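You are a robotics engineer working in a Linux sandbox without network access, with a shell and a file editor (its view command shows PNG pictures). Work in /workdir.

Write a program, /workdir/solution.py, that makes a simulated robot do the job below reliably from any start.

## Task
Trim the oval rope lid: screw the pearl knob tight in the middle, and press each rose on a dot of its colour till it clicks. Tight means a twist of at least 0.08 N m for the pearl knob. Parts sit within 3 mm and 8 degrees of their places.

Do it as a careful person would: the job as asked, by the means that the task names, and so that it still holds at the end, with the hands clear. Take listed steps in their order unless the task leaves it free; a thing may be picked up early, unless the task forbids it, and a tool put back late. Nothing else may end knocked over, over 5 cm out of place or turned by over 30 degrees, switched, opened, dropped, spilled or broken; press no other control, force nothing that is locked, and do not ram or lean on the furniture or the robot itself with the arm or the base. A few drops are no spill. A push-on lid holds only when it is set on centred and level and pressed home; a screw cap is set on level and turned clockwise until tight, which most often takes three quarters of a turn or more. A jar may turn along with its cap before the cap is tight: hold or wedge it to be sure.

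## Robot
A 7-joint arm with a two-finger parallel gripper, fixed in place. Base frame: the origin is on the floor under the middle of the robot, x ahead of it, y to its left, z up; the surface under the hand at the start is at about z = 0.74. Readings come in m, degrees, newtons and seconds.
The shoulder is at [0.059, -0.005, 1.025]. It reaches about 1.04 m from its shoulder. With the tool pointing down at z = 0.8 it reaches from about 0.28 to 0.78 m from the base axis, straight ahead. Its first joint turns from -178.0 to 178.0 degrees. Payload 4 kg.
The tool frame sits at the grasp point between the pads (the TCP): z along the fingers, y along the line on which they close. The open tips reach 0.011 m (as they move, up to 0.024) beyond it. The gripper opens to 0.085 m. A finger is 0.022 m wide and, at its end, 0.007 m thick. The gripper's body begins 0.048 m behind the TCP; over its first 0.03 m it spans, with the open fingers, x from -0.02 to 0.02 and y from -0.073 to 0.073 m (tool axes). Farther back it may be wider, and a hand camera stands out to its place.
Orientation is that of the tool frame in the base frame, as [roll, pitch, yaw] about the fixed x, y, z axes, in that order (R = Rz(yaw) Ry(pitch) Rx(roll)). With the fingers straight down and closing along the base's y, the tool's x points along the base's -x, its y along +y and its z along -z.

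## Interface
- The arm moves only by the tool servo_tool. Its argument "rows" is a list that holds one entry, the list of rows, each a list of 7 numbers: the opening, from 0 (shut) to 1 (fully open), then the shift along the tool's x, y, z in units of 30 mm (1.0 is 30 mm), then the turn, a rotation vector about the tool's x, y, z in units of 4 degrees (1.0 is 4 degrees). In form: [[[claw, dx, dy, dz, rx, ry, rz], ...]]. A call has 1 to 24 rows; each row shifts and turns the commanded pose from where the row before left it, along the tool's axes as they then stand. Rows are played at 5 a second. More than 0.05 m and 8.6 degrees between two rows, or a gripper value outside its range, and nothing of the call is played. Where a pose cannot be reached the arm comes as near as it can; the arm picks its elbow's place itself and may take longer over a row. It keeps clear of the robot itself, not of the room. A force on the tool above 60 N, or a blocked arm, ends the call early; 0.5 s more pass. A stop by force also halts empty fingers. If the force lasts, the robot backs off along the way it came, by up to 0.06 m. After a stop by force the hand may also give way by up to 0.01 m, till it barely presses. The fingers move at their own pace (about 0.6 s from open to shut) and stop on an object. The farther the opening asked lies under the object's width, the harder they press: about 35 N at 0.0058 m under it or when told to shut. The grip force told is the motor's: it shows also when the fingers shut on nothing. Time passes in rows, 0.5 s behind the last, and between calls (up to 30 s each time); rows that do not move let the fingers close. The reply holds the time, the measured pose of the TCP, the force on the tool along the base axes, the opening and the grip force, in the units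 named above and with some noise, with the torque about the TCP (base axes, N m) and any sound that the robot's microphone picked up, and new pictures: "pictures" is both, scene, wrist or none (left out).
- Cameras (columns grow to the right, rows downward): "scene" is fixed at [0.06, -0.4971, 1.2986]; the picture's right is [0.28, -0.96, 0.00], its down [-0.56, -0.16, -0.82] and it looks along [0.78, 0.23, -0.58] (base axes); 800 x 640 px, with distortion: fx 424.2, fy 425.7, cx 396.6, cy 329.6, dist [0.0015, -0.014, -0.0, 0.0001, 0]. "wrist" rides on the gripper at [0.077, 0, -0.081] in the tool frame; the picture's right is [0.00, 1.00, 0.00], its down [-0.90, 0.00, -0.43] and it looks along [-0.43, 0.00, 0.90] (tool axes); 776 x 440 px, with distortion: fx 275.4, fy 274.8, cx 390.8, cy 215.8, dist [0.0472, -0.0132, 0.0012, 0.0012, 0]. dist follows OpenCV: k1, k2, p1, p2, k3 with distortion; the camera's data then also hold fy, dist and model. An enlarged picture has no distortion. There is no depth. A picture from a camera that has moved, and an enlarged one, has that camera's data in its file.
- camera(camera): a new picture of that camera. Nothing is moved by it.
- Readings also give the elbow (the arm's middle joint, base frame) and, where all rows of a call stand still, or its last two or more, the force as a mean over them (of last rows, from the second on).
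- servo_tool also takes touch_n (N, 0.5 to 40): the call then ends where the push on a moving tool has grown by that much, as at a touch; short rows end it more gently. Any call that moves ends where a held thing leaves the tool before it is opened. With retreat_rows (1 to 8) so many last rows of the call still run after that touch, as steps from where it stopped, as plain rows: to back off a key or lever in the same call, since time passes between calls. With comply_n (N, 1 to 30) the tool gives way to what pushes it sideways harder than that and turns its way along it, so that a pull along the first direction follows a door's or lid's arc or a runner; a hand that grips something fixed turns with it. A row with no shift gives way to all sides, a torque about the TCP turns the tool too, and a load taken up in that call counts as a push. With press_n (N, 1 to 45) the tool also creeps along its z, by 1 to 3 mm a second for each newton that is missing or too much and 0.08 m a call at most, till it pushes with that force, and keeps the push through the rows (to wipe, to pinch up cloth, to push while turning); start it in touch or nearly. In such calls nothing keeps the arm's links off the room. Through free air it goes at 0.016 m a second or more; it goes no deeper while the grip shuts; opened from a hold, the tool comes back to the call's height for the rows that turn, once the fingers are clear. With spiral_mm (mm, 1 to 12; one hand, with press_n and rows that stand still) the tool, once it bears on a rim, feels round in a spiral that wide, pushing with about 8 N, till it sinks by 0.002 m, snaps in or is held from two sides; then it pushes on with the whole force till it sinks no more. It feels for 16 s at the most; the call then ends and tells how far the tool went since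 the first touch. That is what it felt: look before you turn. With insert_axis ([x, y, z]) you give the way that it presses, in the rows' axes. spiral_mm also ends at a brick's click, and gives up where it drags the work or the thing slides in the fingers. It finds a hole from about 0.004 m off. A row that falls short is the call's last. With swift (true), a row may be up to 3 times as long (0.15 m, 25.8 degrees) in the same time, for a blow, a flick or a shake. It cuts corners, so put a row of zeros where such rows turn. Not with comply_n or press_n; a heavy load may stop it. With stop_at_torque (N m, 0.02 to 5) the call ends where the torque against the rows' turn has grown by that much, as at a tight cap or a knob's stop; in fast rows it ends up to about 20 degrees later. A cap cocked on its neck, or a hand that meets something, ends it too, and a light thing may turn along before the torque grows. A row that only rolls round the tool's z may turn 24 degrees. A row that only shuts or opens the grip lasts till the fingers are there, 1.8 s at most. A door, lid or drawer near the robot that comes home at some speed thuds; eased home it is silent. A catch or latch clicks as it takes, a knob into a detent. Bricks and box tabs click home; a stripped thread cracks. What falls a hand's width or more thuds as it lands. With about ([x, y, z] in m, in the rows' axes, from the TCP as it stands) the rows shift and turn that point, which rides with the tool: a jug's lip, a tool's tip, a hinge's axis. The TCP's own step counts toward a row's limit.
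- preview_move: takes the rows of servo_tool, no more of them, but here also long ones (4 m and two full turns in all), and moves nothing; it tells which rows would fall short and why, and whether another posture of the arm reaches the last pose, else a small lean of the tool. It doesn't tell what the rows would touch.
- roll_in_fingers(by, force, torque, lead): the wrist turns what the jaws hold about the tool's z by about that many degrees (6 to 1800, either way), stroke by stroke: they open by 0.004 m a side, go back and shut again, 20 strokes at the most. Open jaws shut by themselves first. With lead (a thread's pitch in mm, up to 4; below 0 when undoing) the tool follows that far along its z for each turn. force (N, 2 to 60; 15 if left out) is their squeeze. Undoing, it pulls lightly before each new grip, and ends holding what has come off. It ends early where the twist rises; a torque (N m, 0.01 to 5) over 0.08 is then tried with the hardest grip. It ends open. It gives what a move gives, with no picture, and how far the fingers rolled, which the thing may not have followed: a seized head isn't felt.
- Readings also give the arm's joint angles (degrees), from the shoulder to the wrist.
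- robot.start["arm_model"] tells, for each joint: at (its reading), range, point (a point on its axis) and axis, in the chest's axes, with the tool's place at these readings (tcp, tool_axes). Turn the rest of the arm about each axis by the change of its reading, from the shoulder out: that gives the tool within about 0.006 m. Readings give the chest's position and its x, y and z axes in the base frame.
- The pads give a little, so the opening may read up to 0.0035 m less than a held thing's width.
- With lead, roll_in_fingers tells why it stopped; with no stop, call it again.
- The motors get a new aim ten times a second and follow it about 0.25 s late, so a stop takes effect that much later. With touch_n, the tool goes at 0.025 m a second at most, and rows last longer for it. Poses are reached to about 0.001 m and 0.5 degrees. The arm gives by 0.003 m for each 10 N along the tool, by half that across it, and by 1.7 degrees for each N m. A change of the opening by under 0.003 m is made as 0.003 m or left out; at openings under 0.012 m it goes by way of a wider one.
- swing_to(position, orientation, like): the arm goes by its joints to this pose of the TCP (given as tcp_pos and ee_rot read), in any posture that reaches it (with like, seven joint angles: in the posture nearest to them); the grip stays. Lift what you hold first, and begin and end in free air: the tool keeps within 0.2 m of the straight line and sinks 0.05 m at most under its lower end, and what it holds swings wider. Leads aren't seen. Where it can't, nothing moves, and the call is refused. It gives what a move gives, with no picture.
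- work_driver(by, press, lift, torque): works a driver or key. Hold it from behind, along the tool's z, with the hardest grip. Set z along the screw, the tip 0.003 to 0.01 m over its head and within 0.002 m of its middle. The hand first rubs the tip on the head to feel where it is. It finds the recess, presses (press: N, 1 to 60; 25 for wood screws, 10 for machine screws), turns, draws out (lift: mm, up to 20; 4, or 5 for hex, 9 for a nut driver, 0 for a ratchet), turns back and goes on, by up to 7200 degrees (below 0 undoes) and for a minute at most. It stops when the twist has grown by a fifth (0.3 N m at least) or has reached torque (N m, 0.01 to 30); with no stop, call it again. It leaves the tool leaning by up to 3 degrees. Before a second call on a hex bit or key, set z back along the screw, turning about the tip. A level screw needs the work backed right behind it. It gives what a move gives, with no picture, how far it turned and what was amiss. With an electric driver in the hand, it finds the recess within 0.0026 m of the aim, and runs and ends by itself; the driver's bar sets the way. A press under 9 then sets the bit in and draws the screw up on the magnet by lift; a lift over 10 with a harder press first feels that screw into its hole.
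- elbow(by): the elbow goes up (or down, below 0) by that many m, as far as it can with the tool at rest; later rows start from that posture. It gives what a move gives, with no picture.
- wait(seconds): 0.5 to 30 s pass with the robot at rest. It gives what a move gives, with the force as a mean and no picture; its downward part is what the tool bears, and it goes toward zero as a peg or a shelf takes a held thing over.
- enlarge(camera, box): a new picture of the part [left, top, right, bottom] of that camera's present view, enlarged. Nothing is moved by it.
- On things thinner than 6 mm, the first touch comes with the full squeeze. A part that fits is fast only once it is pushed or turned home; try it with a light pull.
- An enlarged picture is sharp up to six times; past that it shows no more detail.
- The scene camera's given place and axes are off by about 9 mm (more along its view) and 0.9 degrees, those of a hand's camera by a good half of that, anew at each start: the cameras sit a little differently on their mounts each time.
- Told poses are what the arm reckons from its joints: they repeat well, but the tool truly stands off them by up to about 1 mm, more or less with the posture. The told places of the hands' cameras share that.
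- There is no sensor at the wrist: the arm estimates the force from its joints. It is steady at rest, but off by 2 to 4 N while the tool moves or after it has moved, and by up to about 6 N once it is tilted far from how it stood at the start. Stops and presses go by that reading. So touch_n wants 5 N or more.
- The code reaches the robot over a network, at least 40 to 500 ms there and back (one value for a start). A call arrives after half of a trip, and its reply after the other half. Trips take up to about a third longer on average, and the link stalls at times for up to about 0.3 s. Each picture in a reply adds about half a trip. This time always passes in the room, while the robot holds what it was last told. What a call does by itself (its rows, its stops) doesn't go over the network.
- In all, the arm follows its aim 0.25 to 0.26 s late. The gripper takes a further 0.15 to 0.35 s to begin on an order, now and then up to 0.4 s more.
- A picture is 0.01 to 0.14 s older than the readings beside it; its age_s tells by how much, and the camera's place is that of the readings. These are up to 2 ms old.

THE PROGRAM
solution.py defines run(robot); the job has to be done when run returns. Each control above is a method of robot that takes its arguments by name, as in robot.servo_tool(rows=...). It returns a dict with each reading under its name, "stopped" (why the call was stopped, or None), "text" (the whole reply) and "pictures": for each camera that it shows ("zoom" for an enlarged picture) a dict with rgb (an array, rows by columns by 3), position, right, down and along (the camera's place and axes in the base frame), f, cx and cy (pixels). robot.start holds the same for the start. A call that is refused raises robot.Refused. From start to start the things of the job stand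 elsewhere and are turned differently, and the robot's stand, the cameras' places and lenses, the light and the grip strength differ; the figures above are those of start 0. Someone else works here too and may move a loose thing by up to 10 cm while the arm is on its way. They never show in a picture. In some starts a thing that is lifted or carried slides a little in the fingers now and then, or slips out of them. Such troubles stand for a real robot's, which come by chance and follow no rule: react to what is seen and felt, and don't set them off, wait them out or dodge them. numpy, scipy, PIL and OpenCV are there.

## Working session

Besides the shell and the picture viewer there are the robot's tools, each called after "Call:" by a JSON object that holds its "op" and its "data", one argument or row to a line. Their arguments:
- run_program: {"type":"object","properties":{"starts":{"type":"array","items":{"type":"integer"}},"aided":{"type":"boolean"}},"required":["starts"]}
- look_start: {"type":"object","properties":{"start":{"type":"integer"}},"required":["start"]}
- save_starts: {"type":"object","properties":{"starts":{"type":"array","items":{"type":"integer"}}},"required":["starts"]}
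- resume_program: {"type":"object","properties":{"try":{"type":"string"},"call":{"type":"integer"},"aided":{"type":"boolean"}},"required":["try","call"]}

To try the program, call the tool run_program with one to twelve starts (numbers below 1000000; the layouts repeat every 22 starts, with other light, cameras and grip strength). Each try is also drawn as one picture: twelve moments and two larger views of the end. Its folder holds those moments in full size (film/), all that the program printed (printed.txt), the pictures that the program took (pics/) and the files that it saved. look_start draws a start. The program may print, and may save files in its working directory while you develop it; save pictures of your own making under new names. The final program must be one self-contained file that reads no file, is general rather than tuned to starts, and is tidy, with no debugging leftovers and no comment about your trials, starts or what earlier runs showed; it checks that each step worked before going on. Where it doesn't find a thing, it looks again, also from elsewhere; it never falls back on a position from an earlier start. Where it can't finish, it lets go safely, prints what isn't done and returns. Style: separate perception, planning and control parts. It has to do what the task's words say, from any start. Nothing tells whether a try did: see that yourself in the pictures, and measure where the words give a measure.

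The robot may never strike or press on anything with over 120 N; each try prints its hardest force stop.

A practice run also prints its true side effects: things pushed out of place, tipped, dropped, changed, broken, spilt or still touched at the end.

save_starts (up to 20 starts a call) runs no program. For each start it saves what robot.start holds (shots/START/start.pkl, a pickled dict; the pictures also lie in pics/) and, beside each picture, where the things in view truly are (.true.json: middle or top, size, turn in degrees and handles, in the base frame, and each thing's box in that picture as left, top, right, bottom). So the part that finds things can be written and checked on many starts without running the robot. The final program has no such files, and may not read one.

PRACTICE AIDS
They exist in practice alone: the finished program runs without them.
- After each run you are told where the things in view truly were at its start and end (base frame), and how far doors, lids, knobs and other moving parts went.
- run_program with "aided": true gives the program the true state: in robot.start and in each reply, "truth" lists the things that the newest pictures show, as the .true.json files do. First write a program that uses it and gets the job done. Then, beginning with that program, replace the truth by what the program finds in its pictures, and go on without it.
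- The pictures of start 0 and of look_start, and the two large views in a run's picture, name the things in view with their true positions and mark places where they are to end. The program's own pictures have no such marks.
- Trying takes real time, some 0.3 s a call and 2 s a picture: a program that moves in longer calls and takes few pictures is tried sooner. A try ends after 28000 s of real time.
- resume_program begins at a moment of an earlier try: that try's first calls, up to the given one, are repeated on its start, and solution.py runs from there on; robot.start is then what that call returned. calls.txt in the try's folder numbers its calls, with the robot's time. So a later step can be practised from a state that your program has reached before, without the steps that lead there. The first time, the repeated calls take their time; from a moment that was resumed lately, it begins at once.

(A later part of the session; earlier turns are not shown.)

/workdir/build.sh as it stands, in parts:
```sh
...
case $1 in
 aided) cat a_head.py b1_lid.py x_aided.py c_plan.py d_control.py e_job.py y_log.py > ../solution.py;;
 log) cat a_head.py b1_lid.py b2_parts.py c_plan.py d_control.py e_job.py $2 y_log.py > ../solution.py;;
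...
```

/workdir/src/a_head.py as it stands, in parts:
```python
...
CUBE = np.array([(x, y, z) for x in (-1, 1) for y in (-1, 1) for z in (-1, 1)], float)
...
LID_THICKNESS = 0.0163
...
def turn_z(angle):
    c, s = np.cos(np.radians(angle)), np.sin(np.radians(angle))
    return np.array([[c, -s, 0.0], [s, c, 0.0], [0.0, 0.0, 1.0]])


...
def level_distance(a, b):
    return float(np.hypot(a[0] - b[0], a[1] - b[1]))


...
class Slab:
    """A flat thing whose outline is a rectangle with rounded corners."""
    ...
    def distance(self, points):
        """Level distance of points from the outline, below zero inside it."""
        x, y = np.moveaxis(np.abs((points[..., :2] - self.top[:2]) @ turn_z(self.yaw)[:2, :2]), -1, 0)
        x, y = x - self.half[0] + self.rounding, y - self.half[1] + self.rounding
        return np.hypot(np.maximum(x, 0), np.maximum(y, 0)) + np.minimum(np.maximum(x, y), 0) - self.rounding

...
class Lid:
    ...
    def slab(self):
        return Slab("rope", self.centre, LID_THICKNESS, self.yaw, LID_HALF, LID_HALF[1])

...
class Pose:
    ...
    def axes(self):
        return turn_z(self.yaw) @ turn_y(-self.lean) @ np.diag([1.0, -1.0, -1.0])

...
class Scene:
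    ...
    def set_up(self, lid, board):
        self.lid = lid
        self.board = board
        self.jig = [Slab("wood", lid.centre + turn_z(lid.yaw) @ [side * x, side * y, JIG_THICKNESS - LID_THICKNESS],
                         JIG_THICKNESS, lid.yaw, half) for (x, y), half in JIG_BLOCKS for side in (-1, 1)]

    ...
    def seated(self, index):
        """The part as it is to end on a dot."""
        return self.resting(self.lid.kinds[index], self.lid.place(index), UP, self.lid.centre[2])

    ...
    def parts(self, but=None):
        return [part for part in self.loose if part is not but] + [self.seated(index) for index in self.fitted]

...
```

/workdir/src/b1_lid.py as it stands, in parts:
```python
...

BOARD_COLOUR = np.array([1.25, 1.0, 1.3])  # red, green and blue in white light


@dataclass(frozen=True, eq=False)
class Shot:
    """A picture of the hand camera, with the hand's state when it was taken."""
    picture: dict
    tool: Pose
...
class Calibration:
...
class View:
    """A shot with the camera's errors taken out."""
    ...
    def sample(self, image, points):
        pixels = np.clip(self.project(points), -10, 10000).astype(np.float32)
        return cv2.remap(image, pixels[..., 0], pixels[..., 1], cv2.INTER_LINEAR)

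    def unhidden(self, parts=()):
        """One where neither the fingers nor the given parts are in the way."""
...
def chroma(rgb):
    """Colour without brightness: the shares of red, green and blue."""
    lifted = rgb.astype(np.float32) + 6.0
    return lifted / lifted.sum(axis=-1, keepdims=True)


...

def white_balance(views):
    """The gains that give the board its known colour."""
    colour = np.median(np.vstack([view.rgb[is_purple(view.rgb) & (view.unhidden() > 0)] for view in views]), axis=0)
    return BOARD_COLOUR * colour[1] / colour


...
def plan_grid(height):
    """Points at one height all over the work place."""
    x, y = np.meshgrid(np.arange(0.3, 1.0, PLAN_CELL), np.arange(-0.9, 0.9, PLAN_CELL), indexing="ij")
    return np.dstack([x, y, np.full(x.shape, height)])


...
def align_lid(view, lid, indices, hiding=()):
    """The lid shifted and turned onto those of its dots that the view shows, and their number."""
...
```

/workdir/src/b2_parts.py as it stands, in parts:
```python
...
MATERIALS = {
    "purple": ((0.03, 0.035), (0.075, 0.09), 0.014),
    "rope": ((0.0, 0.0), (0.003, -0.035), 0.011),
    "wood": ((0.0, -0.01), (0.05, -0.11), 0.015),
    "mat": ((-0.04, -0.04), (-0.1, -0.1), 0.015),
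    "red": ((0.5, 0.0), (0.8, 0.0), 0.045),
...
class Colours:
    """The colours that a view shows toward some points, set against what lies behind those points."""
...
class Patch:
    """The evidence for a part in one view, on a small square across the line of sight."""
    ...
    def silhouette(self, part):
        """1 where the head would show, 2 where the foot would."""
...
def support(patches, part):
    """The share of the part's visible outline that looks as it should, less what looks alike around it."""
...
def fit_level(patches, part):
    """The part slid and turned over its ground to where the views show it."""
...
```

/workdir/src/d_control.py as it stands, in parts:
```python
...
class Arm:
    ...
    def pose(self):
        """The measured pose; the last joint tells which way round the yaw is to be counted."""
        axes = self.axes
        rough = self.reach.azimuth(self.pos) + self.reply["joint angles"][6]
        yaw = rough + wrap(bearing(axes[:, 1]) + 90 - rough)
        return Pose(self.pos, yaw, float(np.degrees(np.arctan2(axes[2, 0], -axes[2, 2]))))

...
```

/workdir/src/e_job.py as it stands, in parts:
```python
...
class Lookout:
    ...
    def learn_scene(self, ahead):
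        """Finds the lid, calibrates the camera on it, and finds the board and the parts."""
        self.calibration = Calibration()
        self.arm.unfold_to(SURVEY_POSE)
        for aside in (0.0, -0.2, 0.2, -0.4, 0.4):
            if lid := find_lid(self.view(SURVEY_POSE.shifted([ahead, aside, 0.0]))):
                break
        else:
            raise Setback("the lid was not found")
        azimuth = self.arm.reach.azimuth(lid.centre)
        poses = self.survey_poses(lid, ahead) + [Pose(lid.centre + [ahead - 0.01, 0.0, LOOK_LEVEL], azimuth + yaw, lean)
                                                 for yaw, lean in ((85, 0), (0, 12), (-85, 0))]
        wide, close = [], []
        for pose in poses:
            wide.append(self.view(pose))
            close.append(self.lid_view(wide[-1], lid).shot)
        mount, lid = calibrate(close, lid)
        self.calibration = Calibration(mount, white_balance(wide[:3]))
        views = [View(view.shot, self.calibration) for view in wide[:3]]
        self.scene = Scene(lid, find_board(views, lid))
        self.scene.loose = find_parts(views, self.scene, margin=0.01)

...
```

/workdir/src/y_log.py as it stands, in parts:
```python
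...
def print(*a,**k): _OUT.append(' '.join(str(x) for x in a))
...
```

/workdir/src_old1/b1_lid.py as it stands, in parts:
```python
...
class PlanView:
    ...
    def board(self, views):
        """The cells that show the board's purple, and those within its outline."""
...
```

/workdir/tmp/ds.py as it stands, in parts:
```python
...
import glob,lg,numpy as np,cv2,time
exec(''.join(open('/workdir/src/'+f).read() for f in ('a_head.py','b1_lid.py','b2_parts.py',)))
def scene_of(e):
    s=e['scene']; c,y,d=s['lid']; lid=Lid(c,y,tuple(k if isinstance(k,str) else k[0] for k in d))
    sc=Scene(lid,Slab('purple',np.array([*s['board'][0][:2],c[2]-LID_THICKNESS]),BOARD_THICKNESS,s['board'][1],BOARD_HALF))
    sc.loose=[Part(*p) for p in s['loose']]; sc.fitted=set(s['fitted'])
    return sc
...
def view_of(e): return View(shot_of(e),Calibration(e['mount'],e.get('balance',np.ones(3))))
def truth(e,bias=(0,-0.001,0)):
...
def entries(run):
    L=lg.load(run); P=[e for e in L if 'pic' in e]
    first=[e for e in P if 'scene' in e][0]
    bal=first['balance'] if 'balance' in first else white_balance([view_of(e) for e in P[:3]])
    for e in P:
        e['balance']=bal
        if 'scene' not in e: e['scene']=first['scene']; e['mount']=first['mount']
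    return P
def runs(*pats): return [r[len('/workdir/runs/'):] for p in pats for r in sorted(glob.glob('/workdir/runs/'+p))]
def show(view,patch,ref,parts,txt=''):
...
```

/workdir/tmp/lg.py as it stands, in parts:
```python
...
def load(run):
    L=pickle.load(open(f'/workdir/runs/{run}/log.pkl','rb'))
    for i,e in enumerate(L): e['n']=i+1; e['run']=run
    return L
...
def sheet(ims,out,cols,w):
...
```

```bash
cd /workdir/tmp; cat > tr.sh <<'EOF'
#!/bin/bash
# run first last
sed -n "$2,$3p" /workdir/runs/$1/trace.txt | sed -E "s/'mean force: \[[^]]*\]'(, )?//; s/ \[\]//; s/; the commanded pose.*//; s/ g=[0-9.]*//" | cut -c1-${4:-210}
EOF
chmod +x tr.sh; ./tr.sh 017_start5 20 125 | grep -v "photo\|follow \|set_opening"; cat > t5.py <<'EOF'
from ds import *
ims=[];R={}
for run in runs(*sys.argv[1:]):
    for e in entries(run):
        if e['name']!='enlarge' or 'review' not in e['tag']: continue
        v=view_of(e); sc=scene_of(e); lid,c=align_lid(v,sc.lid,sc.free_dots,sc.parts()); sc.set_up(lid,sc.board)
        T=truth(e)
        for i in range(7):
            part=sc.seated(i); pa=[Patch(v,sc,part,[sc.seated(o) for o in sc.fitted-{i}])]
            seen=fit_level(pa,part); s=support(pa,seen); there=any(level_distance(p.head,part.head)<0.005 for p in T)
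            R.setdefault((part.kind,there),[]).append((s,support(pa,part),level_distance(seen.head,part.head)*1000))
            if i==0 or (there and s<0.4): ims.append((s,show(v,pa[0],part,[seen],f'{run[4:]} {e["n"]} s{s:.2f}')))
for k,a in sorted(R.items()): a=np.array(a); print(k,len(a),'min',a.min(0).round(2),'max',a.max(0).round(2))
ims.sort(key=lambda t:t[0]); lg.sheet([i[1] for i in ims[:12]],'/workdir/tmp/m.png',4,400)
EOF
python3 - <<'EOF'
s=open('ds.py').read()
s=s.replace("Slab('purple',np.array([*s['board'][0][:2],c[2]-LID_THICKNESS])","Slab('purple',np.array([*s['board'][0][:2],c[2]-LID_THICKNESS])")
open('ds.py','w').write(s)
EOF
python3 t5.py '017*'; cp m.png m2.png; python3 lg.py 3 520 017_start5:review
```

```text
   >align_lid 7/7 d=[0.1 0.  0. ] -1.4
   >align_lid 7/7 d=[-0.9 -2.8  0. ] -1.5
   >align_lid 7/7 d=[1.2 3.8 0. ] -1.2
   >align_lid 7/7 d=[-0.9  7.4  0. ] -1.4
   >align_lid 7/7 d=[-1.3  1.1  0. ] -1.4
   >align_lid 7/7 d=[-7.4 -0.   0. ] -1.3
   >align_lid 7/7 d=[0.1 0.  0. ] 0.0
   >align_lid 7/7 d=[-0.  -0.1  0. ] 0.0
   >align_lid 7/7 d=[-0.   0.1  0. ] -0.0
   >align_lid 7/7 d=[ 0.1 -0.1  0. ] -0.0
   >align_lid 7/7 d=[-0.   0.2  0. ] 0.0
   >align_lid 7/7 d=[-0.  -0.1  0. ] -0.0
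   >align_lid 7/7 d=[0.1 0.  0. ] 0.0
   >align_lid 7/7 d=[-0.  -0.1  0. ] 0.0
   >align_lid 7/7 d=[-0.   0.1  0. ] -0.0
   >align_lid 7/7 d=[ 0.1 -0.1  0. ] -0.0
   >align_lid 7/7 d=[-0.   0.2  0. ] 0.0
   >align_lid 7/7 d=[-0.  -0.1  0. ] 0.0
   >calibrate [-3.6  1.4  4.1 -6.1 -0.3 -4.7] [0.6904 0.1086 0.7715] 0.0 ('knob', 'red', 'red', 'pink', 'pink', 'yellow', 'yellow')
   >find_parts knob lying [0.7854, -0.1117, 0.7702] h11 t88; pink upright [0.6364, 0.2215, 0.7772] h0 t0; pink upright [0.8327, -0.074, 0.7772] h0 t0; yellow upright [0.6588, 0.3979, 0.7772] h0 t0; red upright 
   >handling [0.7821, -0.1124, 0.7838] yaw11 lean15 w0.030 play0.016 -> [0.681, -0.1744, 0.7837] yaw90 lean15
   >inspect_part knob lying [0.7851, -0.1121, 0.7702] h12 t88 from knob lying [0.7854, -0.1117, 0.7702] h11 t88
   >handling [0.7818, -0.1128, 0.7838] yaw12 lean15 w0.030 play0.016 -> [0.681, -0.1744, 0.7837] yaw90 lean15
#27 t=54.1 take_hold/feel_to {'touch_n': 9.0} p=[0.7828, -0.1124, 0.7816] F=[0.3, -2.1, 1.2] T=0.32 o=0.0461 q=[-12, 63, -3, 52, -4, 51, 26] 
#29 t=56.9 lift/feel_to {'touch_n': 12.0} p=[0.784, -0.1124, 0.7928] F=[-0.9, -1.5, 0.6] T=-0.04 o=0.0295 q=[-12, 62, -3, 52, -4, 52, 25] 
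#31 t=62.1 put_down/feel_to {'touch_n': 6.0} p=[0.6833, -0.1744, 0.7819] F=[-0.9, 0.0, 4.7] T=0.05 o=0.0295 q=[-30, 68, -24, 46, 8, 73, 107] 
#33 t=65.5 put_down/rise  p=[0.6847, -0.1744, 0.8209] F=[-0.3, -1.6, 0.6] T=0.04 o=0.0461 q=[-30, 65, -24, 44, 8, 78, 106] 
   >handling [0.6832, -0.1608, 0.7795] yaw-90 lean60 w0.030 play0.016 -> [0.6813, -0.1599, 0.7888] yaw-88 lean-28
   >inspect_part knob lying [0.6829, -0.1734, 0.7702] h90 t88 from knob lying [0.6833, -0.1721, 0.7702] h90 t88
   >handling [0.6829, -0.1621, 0.7795] yaw-90 lean60 w0.030 play0.016 -> [0.6813, -0.1599, 0.7888] yaw-88 lean-28
#39 t=79.3 take_hold/feel_to {'touch_n': 9.0} p=[0.6848, -0.1627, 0.7779] F=[-1.1, -0.3, 1.3] T=0.23 o=0.0461 q=[30, 81, 52, 61, 8, 60, -106] 
#41 t=81.9 lift/feel_to {'touch_n': 12.0} p=[0.686, -0.1637, 0.7886] F=[-1.0, -1.4, 0.1] T=0.05 o=0.0295 q=[30, 80, 52, 61, 9, 60, -105] 
#43 t=87.8 put_down/feel_to {'touch_n': 6.0} p=[0.6823, -0.1607, 0.7889] F=[0.1, -0.9, 1.9] T=0.13 o=0.0295 q=[-25, 71, 6, 36, -30, 88, -56] ["stopped in row 6: the force on the tool changed by as much as was a
#45 t=90.7 put_down/rise  p=[0.6822, -0.1604, 0.829] F=[0.3, -0.7, -0.7] T=0.14 o=0.0461 q=[-25, 69, 6, 35, -29, 91, -58] 
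   >fitting_pose [0.6904, 0.1086, 0.798] yaw10 lean0
   >handling [0.6821, -0.1533, 0.7817] yaw-10 lean0 w0.030 play0.016 -> None
   >inspect_part knob upright [0.6812, -0.1539, 0.7772] h0 t0 from knob upright [0.6821, -0.1533, 0.7772] h0 t0
   >fitting_pose [0.6904, 0.1086, 0.798] yaw10 lean0
   >handling [0.6812, -0.1539, 0.7817] yaw-10 lean0 w0.030 play0.016 -> None
#50 t=98.8 take_hold/feel_to {'touch_n': 9.0} p=[0.6804, -0.1537, 0.7812] F=[0.1, 0.0, -0.5] T=0.02 o=0.0461 q=[-12, 59, 5, 59, -4, 62, 7] 
#52 t=101.5 lift/feel_to {'touch_n': 12.0} p=[0.6807, -0.1541, 0.7937] F=[-1.2, -0.3, -0.4] T=0.01 o=0.0295 q=[-12, 58, 5, 59, -4, 63, 7] 
   >fitting_pose [0.6895, 0.1085, 0.7975] yaw10 lean0
#55 t=108.3 screw_knob/set_on_peg/feel_to {'touch_n': 6.0} p=[0.6887, 0.1088, 0.8039] F=[0.6, 0.3, 2.8] T=0.11 o=0.0295 q=[10, 57, 1, 59, -1, 64, 1] ["stopped in row 6: the force on the tool changed by as much 
#56 t=125.6 screw_knob/set_on_peg/press {'press_n': 8, 'spiral_mm': 5} p=[0.6881, 0.1097, 0.8037] F=[0.6, -5.3, 8.4] T=0.12 o=0.0295 q=[10, 57, 1, 60, -1, 63, 0] ['the tool went since the first touch: [-0.0005,
#57 t=189.5 screw_knob/roll {'by': 900} p=[0.6893, 0.1098, 0.8017] F=[-0.6, -0.4, 0.7] T=0.12 o=0.0436 q=[25, 61, 37, 60, -35, 69, -162] ['fingers rolled: 900.0', 'strokes: 6']
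#58 t=249.1 screw_knob/roll {'by': 900} p=[0.6895, 0.1099, 0.8012] F=[-0.5, -0.8, 0.6] T=0.15 o=0.0428 q=[24, 61, 36, 59, -34, 70, -162] ['fingers rolled: 720.0', 'strokes: 5']
#59 t=304.2 screw_knob/roll {'by': 900} p=[0.6894, 0.1097, 0.8009] F=[-0.6, 1.2, 0.6] T=0.07 o=0.0436 q=[20, 59, 24, 59, -22, 66, -109] ['fingers rolled: 501.0', 'strokes: 5', 'stopped: the twist at the wrist r
#63 t=312.8 screw_knob/is_tight/meets_torque {'stop_at_torque': 0.30000000000000004} p=[0.689, 0.1096, 0.8011] F=[-0.7, 0.9, -0.3] T=0.05 o=0.0295 q=[9, 58, -2, 58, 2, 64, -4] ['stopped in row 3: the torque gre
   >is_tight True
#65 t=315.8 screw_knob/rise  p=[0.6895, 0.1093, 0.8419] F=[-0.4, -0.1, -0.1] T=-0.11 o=0.0457 q=[9, 56, -2, 56, 2, 69, -4] 
#69 t=322.4 screw_knob/touch_top/feel_to {'touch_n': 6.0} p=[0.6943, 0.1095, 0.834] F=[-0.1, 0.5, 0.7] T=0.09 o=0.0 q=[8, 48, -3, 74, 3, 45, -1] ["stopped in row 10: the force on the tool changed by as much as 
   >touch_top 0.7
#70 t=324.1 screw_knob/rise  p=[0.6944, 0.1091, 0.8736] F=[-0.6, -0.3, 0.1] T=-0.02 o=0.0 q=[8, 46, -3, 72, 3, 50, -1] 
#71 t=325.2 review_lid/rise  p=[0.6949, 0.1092, 0.8809] F=[0.0, 0.3, 1.1] T=0.07 o=0.0 q=[8, 45, -3, 71, 3, 52, -1] 
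   >align_lid 6/6 d=[-0.5 -0.1  0. ] -1.5
Trying again: the pearl knob does not show on its dot
#76 t=330.7 recover/get_clear/rise  p=[0.6509, 0.1089, 0.9299] F=[0.2, -1.4, 0.2] T=-0.04 o=0.085 q=[14, 32, 3, 88, 4, 40, -15] 
#77 t=332.2 recover/search/unfold_to  p=[0.5854, 0.1083, 1.0004] F=[0.4, -1.7, 0.6] T=0.19 o=0.085 q=[15, 18, 0, 99, 10, 39, -21] 
   >align_lid 6/7 d=[0.2 0.3 0. ] -0.0
   >find_parts pink upright [0.6363, 0.2216, 0.7772] h0 t0; pink upright [0.8325, -0.0742, 0.7772] h0 t0; yellow upright [0.6588, 0.3984, 0.7772] h0 t0; red upright [0.5751, 0.2395, 0.7772] h0 t0; yellow uprigh
#83 t=344.5 find/recover/get_clear/rise  p=[0.5835, -0.1507, 0.9994] F=[0.4, 0.4, 1.2] T=-0.06 o=0.085 q=[-24, 20, -4, 97, -11, 40, 28] 
#84 t=347.9 find/recover/search/unfold_to  p=[0.5853, 0.1089, 1.0] F=[0.4, -0.7, 0.7] T=0.11 o=0.085 q=[16, 18, 2, 99, 9, 39, -21] 
   >align_lid 6/7 d=[ 0.1 -0.   0. ] 0.0
('knob', True) 16 min [ 0.04 -0.39  2.01] max [ 0.49  0.08 26.85]
('pink', False) 18 min [-0.77 -0.85  4.66] max [-0.23 -0.41 21.85]
('pink', True) 14 min [0.76 0.7  0.37] max [0.84 0.83 2.99]
('red', False) 10 min [-0.3  -0.56  7.14] max [-0.26 -0.52  8.79]
('red', True) 22 min [0.5  0.48 0.13] max [0.71 0.7  2.4 ]
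('yellow', False) 26 min [-0.66 -0.71  4.27] max [-1.000e-02 -3.600e-01  1.527e+01]
('yellow', True) 6 min [0.33 0.33 0.86] max [0.62 0.61 2.51]
```

View /workdir/tmp/m2.png

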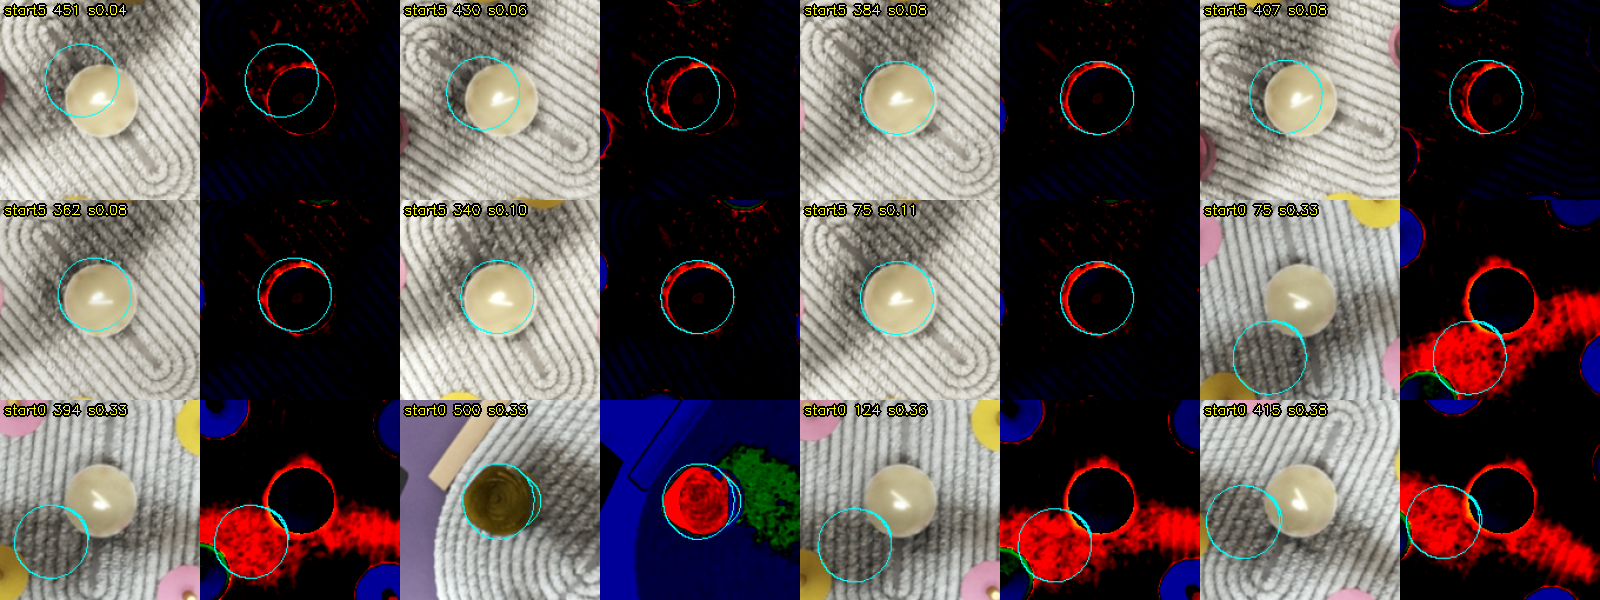

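View /workdir/tmp/m.png

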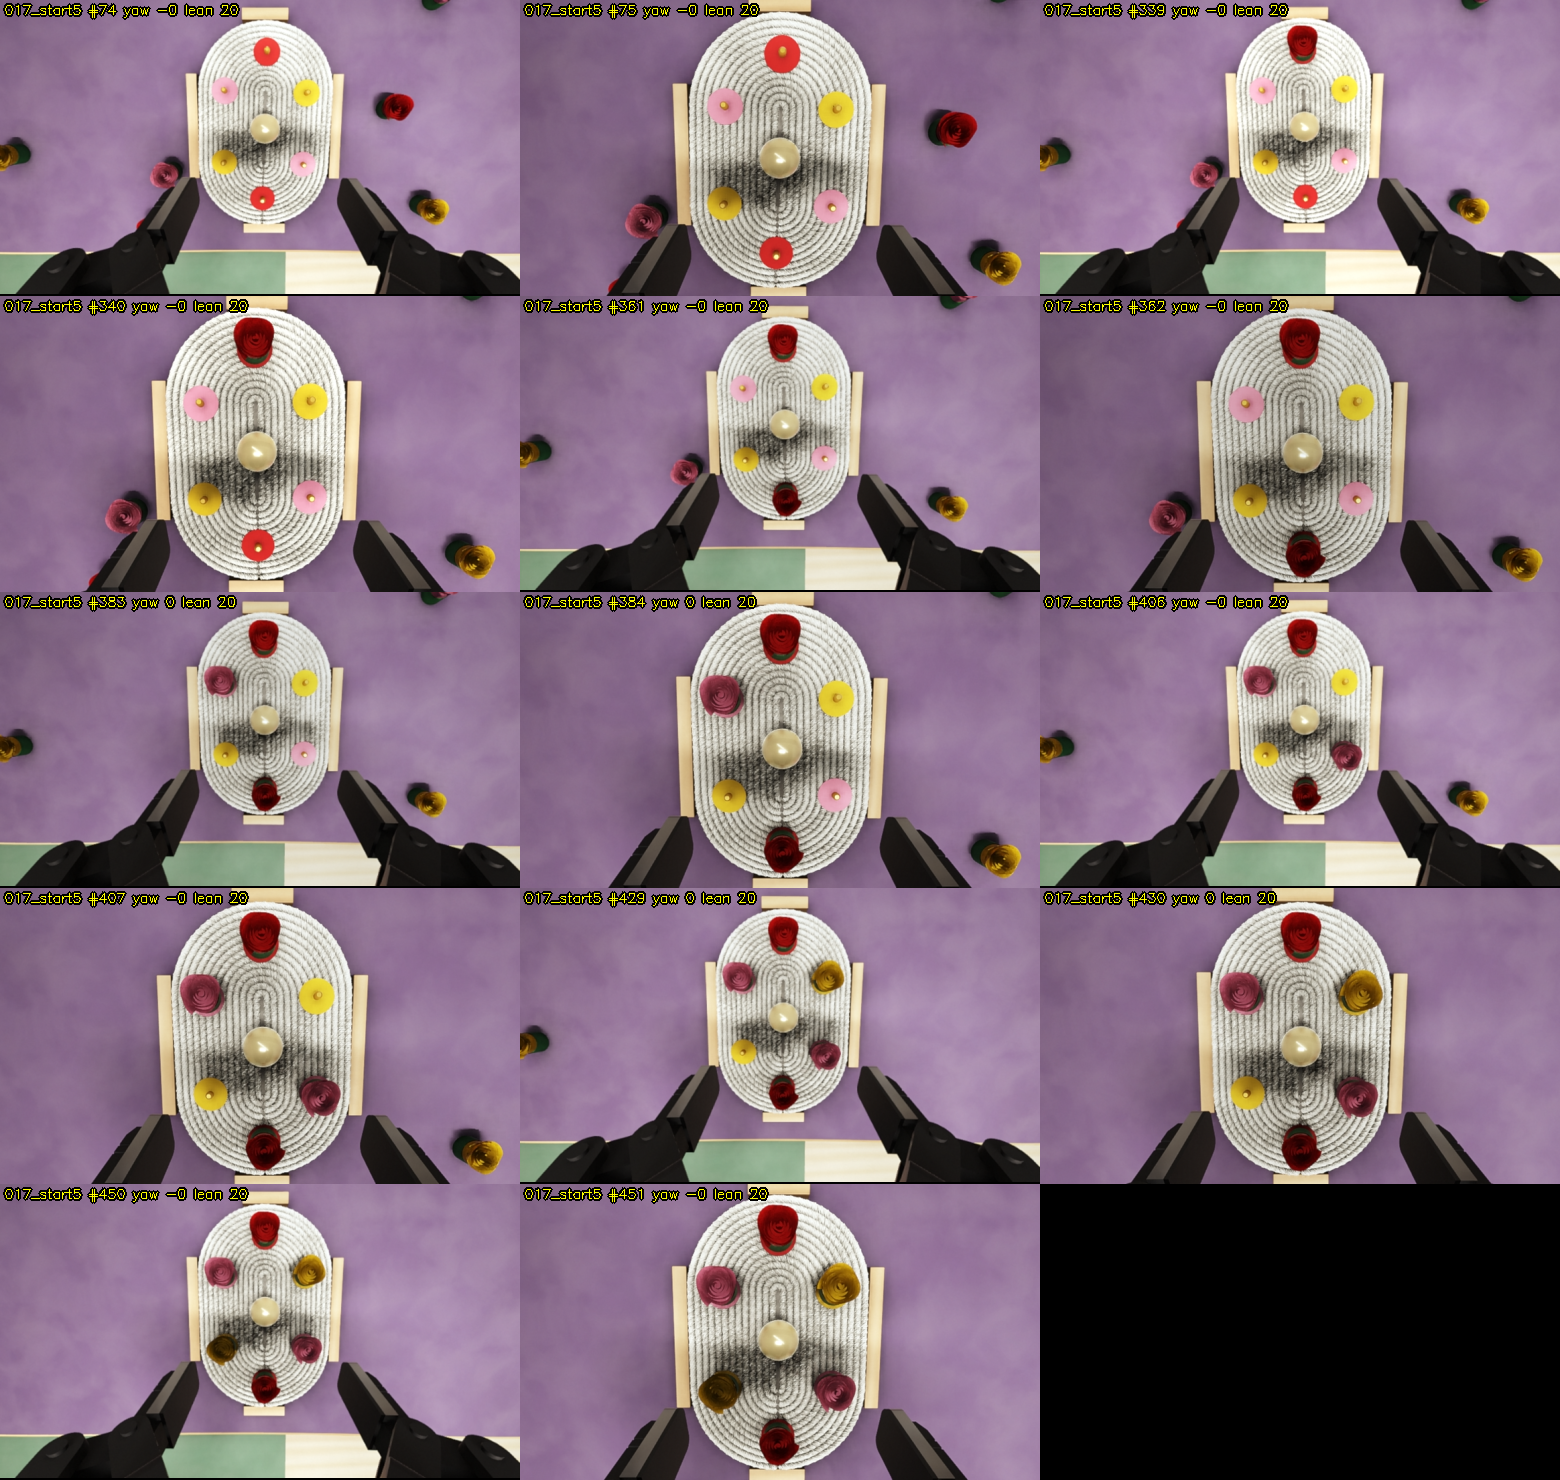

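```bash
cd /workdir/tmp; cat > t6.py <<'EOF'
from ds import *
np.set_printoptions(linewidth=220,suppress=True,precision=3)
def tone(rgb):
    r,g,b=np.moveaxis(chroma(rgb),-1,0); return np.stack([r-g,b-g],-1)
for run in runs(*sys.argv[1:]):
    P=entries(run); out=[]
    e=[e for e in P if e['name']=='camera' and 'learn' in e['tag'] and abs(e['tool'][2]-12)<2][0]
    v=view_of(e); sc=scene_of(e); g=plan_grid(sc.lid.centre[2])
    m=(sc.lid.slab.distance(g)<-0.005)&(np.min([d.distance(g) for d in sc.lid.dots],0)>0.005)&(v.sample(v.unhidden(),g)>0.99)
    img=cv2.GaussianBlur(v.rgb.astype(np.float32),(0,0),1.5)*v.balance.astype(np.float32)
    c=v.sample(img,g)[m]; o=np.argsort(c.sum(1)); n=len(o)
    for a,b in ((0,.04),(.1,.2),(.6,.9)):
        s=c[o[int(a*n):int(b*n)]]; out+= [round(s.mean()),np.median(tone(s),0)]
    # pearl on the lid
    ps=[]
    for e in P:
        if 0 in e['scene']['fitted'] and e['name']=='camera':
            v=view_of(e); k=scene_of(e).seated(0); pts=(k.head+0.005*CUBE)[None]
            if v.sample(v.unhidden(),pts).min()>0.99 and np.linalg.norm(v.pos-k.head)<0.3: 
                s=v.sample(v.rgb,pts)[0]*v.balance; ps.append([s.mean(),*np.median(tone(s),0)])
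    ps=np.array(ps)
    print(run[4:].ljust(8),*out,'pearl',len(ps) and (np.percentile(ps,15,axis=0),np.percentile(ps,85,axis=0)))
EOF
python3 t6.py '012*' '013*' '014*' | sed 's/array//g; s/  */ /g'
```

```text
start0 91 [ 0.034 -0.058] 152 [ 0.016 -0.038] 225 [ 0.009 -0.025] pearl (([171.574, 0.03 , -0.112]), ([200.705, 0.05 , -0.089]))
start1 65 [ 0.001 -0.047] 118 [-0.003 -0.038] 181 [-0.008 -0.02 ] pearl (([132.957, 0.018, -0.123]), ([158.762, 0.03 , -0.11 ]))
start10 119 [ 0.025 -0.018] 175 [ 0.019 -0.008] 235 [0.011 0.008] pearl (([187.974, 0.026, -0.073]), ([220.942, 0.038, -0.055]))
start11 83 [ 0.001 -0.04 ] 131 [ 0.003 -0.036] 203 [ 0.005 -0.023] pearl (([141.922, 0.028, -0.114]), ([175.794, 0.035, -0.097]))
start2 68 [-0.009 -0.02 ] 122 [-0.008 -0.028] 184 [-0.016 -0.019] pearl (([133.558, 0.007, -0.113]), ([161.721, 0.019, -0.097]))
start3 87 [ 0.015 -0.047] 135 [ 0.01 -0.037] 208 [ 0.004 -0.02 ] pearl (([145.424, 0.026, -0.117]), ([175.167, 0.042, -0.096]))
start4 77 [ 0.005 -0.034] 126 [ 0. -0.028] 183 [-0.007 -0.017] pearl (([146.714, 0.016, -0.106]), ([177.921, 0.026, -0.091]))
start5 73 [ 0.011 -0.042] 126 [ 0.004 -0.032] 180 [-0.004 -0.017] pearl (([162.073, 0.014, -0.104]), ([193.638, 0.026, -0.087]))
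start6 82 [ 0.001 -0.023] 137 [ 0.004 -0.018] 200 [ 0.005 -0.004] pearl (([162.583, 0.021, -0.101]), ([194.96 , 0.035, -0.074]))
start7 77 [ 0.006 -0.043] 129 [ 0.002 -0.031] 195 [-0.004 -0.01 ] pearl (([134.063, 0.017, -0.114]), ([170.537, 0.035, -0.093]))
start8 92 [-0.002 -0.02 ] 149 [ 0. -0.021] 214 [-0.003 -0.016] pearl (([146.84 , 0.018, -0.101]), ([177.696, 0.028, -0.085]))
start9 77 [ 0.013 -0.043] 131 [ 0.008 -0.033] 197 [ 0.001 -0.016] pearl (([144.098, 0.021, -0.108]), ([175.31 , 0.034, -0.09 ]))
start24 72 [ 0.008 -0.042] 134 [ 0.004 -0.035] 197 [-0.001 -0.025] pearl 0
start27 84 [ 0.036 -0.063] 129 [ 0.019 -0.049] 208 [ 0.007 -0.04 ] pearl (([156.16 , 0.028, -0.116]), ([184.684, 0.045, -0.096]))
start30 96 [ 0.016 -0.04 ] 153 [ 0.011 -0.03 ] 229 [ 0.007 -0.013] pearl (([150.388, 0.029, -0.107]), ([188.124, 0.045, -0.088]))
start33 61 [ 0.004 -0.049] 103 [-0.002 -0.042] 166 [-0.014 -0.024] pearl 0
start45 94 [ 0.005 -0.039] 152 [ 0.003 -0.033] 220 [ 0.003 -0.024] pearl (([156.022, 0.028, -0.113]), ([178.833, 0.036, -0.1 ]))
start48 67 [-0.001 -0.062] 107 [-0.007 -0.051] 171 [-0.008 -0.038] pearl (([136.457, 0.019, -0.137]), ([170.274, 0.029, -0.12 ]))
start51 80 [ 0.007 -0.036] 131 [ 0.007 -0.028] 186 [ 0.007 -0.015] pearl 0
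start54 94 [ 0.007 -0.04 ] 137 [ 0.007 -0.034] 210 [ 0.009 -0.019] pearl (([162.917, 0.031, -0.111]), ([189.713, 0.04 , -0.088]))
```

```bash
cd /workdir/src; python3 - <<'EOF'
s=open('b1_lid.py').read()
i=s.index("def white_balance"); j=s.index("# ====",i)
s=s[:i]+'''def white_balance(views, lid):
    """The gains that make the rope grey. They are taken where it is half shaded, as lit rope may be glaring."""
    grid = plan_grid(lid.centre[2])
    rope = grid[(lid.slab.distance(grid) < -0.005) & (np.min([dot.distance(grid) for dot in lid.dots], axis=0) > 0.006)]
    colours = np.vstack([view.sample(cv2.blur(view.rgb, (5, 5)), rope[None])[view.sample(view.unhidden(), rope[None]) > 0.99]
                         for view in views])
    low, high = np.percentile(colours.sum(axis=1), [10, 40])
    colour = colours[(colours.sum(axis=1) >= low) & (colours.sum(axis=1) <= high)].mean(axis=0)
    return colour[1] / colour


'''+s[j:]
s=s.replace('''BOARD_COLOUR = np.array([1.25, 1.0, 1.3])  # red, green and blue in white light


''','''
''').replace("=\n\n\n@dataclass","=\n\n@dataclass")
open('b1_lid.py','w').write(s)
s=open('e_job.py').read()
s=s.replace("        self.calibration = Calibration(mount, white_balance(wide[:3]))\n","        balance = white_balance([View(shot, Calibration(mount)) for shot in close], lid)\n        self.calibration = Calibration(mount, balance)\n")
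open('e_job.py','w').write(s)
s=open('../tmp/ds.py').read()
i=s.index("    bal=first"); j=s.index("    return P\n")
s=s[:i]+'''    for e in P:
        if 'scene' not in e: e['scene']=first['scene']; e['mount']=first['mount']
    cal=[e for e in P if 'learn' in e['tag']]; zoom=[e for e in cal if e['name']=='enlarge']
    bal=white_balance([view_of(e) for e in zoom or cal],scene_of(first).lid)
    for e in P: e['balance']=bal
'''+s[j:]
open('../tmp/ds.py','w').write(s)
EOF
cd ../tmp; cat > t7.py <<'EOF'
from ds import *
import pickle
D={}
def add(k,run,t):
    t=t.reshape(-1,2)
    if len(t): D.setdefault(k,[]).append(t[np.random.randint(len(t),size=60)])
for run in runs(*sys.argv[1:]):
    P=entries(run)
    for e in P:
        if not ('line_up' in e['tag'] or 'search' in e['tag'] or 'learn' in e['tag'] or 'review' in e['tag']): continue
        if 'line_up' in e['tag'] and e['name']=='camera': continue
        v=view_of(e); sc=scene_of(e); T=truth(e)
        clear=v.unhidden(T)
        g=plan_grid(sc.lid.centre[2])[::2,::2]; c=Colours(v,g,sc,T); ok=c.visible>0.99
        add('rope',run,c.tone[ok&(sc.lid.slab.distance(g)<-0.006)&(np.min([d.distance(g) for d in sc.lid.dots],0)>0.008)])
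        for i,d in enumerate(sc.lid.dots):
            a=np.linspace(0,6.28,24); pts=(d.top+0.009*np.stack([np.cos(a),np.sin(a),0*a],1))[None]
            k=Colours(v,pts,sc,T); add(d.material,run,k.tone[k.visible>0.99])
        for j in sc.jig:
            pts=(j.top+(np.linspace(-.8,.8,9)[:,None]*(np.array([*j.half,0])*(np.array([*j.half,0])>0.01)))@turn_z(j.yaw).T)[None]
            k=Colours(v,pts,sc,T); add('jig',run,k.tone[k.visible>0.99])
        g=plan_grid(sc.board.top[2])[::2,::2]; c=Colours(v,g,sc,T); ok=c.visible>0.99
        add('purple',run,c.tone[ok&(sc.board.distance(g)<-0.02)&(sc.lid.slab.distance(g)>0.04)])
        add('table',run,c.tone[ok&(sc.board.distance(g)>0.02)&(sc.board.distance(g)<0.1)&(g[...,0]<0.55)])
        for p in T:
            if (p.middle-v.pos)@v.axes[:,2]<0.05: continue
            q=min(sc.parts(),key=lambda q:level_distance(q.head,p.head),default=None)
            if q is None or level_distance(q.head,p.head)>0.01 or (p.kind!='knob' and p.stance!='upright'): continue
            p=replace(p,kind=q.kind)
            if p.kind=='knob' and p.stance=='lying': p=replace(p,axis=q.axis,head=q.head)
            pa=Patch(v,sc,p,[]); N=Patch.COUNT; offs=(np.dstack(np.indices((N,N))[::-1])-N/2)*Patch.CELL
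            k=Colours(v,p.middle+offs@pa.axes[:,:2].T,sc,[]); lab=pa.silhouette(p)
            for n,m in zip((1,2),p.materials):
                mask=ndimage.binary_erosion(lab==n,iterations=6 if n==1 else 5)&(k.visible>0.99)
                if mask.sum()>30: add(m+(' on lid' if m=='pearl' and sc.lid.slab.distance(p.head)<0 else ''),run,k.tone[mask])
D={k:np.vstack(v) for k,v in D.items()}; pickle.dump(D,open('tones.pkl','wb'))
EOF
cat > t8.py <<'EOF'
from ds import *
import pickle
D=pickle.load(open('tones.pkl','rb')); ims=[]
np.set_printoptions(suppress=True,precision=3)
for k,t in sorted(D.items()):
    m=np.median(t,0); d=np.linalg.norm(t-m,axis=1); c=t[d<np.percentile(d,95)]; w,V=np.linalg.eigh(np.cov(c.T)); u=V[:,1]
    s=(t-m)@u; o=(t-m)@V[:,0]
    print(k.ljust(13),len(t),m+np.percentile(s,8)*u,m+np.percentile(s,92)*u,'perp',np.percentile(abs(o),85).round(3))
    R=0.2 if k in('rope','pearl','pearl on lid','purple','jig','table','pink dot') else 0.45; c0=np.array([0.02,-0.02]) if R==0.2 else np.array([0.35 if 'red' in k else 0.1,-0.1])
    px=lambda q:((np.array(q)-c0)/R*150+150)
    H=np.histogram2d(*px(t).T[::-1],bins=150,range=[[0,300],[0,300]])[0]; im=cv2.resize(np.uint8(255*np.minimum(1,np.sqrt(H/H.max())*1.5)),(300,300),interpolation=0); im=np.dstack([im]*3)
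    cv2.drawMarker(im,tuple(int(x) for x in px((0,0))),(255,0,0),0,12)
    mat=MATERIALS.get({'jig':'wood','table':'wood','pearl on lid':'pearl'}.get(k,k)); a,b=(tuple(int(x) for x in px(q)) for q in mat[:2])
    cv2.line(im,a,b,(0,255,0)); [cv2.circle(im,q,int(mat[2]*1.5/R*150),(0,255,0)) for q in (a,b)]
    ims.append((im,k))
lg.sheet(ims,'/workdir/tmp/m.png',5,300)
EOF
time python3 t7.py '012*' '013*' '014*' '017*'; python3 t8.py
```

```text
brass         11640 [ 0.186 -0.164] [ 0.03  -0.194] perp 0.058
green         44400 [-0.198 -0.174] [-0.012  0.015] perp 0.04
jig           105120 [ 0.041 -0.067] [ 0.003 -0.016] perp 0.007
knob dot      8940 [ 0.051 -0.223] [-0.015 -0.08 ] perp 0.017
pearl         9600 [ 0.05  -0.096] [-0.009 -0.021] perp 0.024
pearl on lid  2220 [ 0.032 -0.094] [-0.004 -0.019] perp 0.007
pink          32340 [0.356 0.068] [0.207 0.072] perp 0.017
pink dot      50640 [0.128 0.061] [0.017 0.032] perp 0.01
purple        37200 [0.049 0.077] [0.068 0.127] perp 0.012
red           27960 [ 0.755 -0.003] [0.479 0.007] perp 0.017
red dot       45060 [0.557 0.006] [ 0.335 -0.012] perp 0.018
rope          30480 [ 0.003 -0.002] [-0.007  0.018] perp 0.003
table         26280 [ 0.019 -0.019] [-0.083 -0.05 ] perp 0.023
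yellow        24060 [ 0.22  -0.261] [ 0.131 -0.339] perp 0.051
yellow dot    53100 [ 0.04  -0.311] [-0.015 -0.137] perp 0.02
real	7m17.774s
user	7m16.090s
sys	0m0.432s
```

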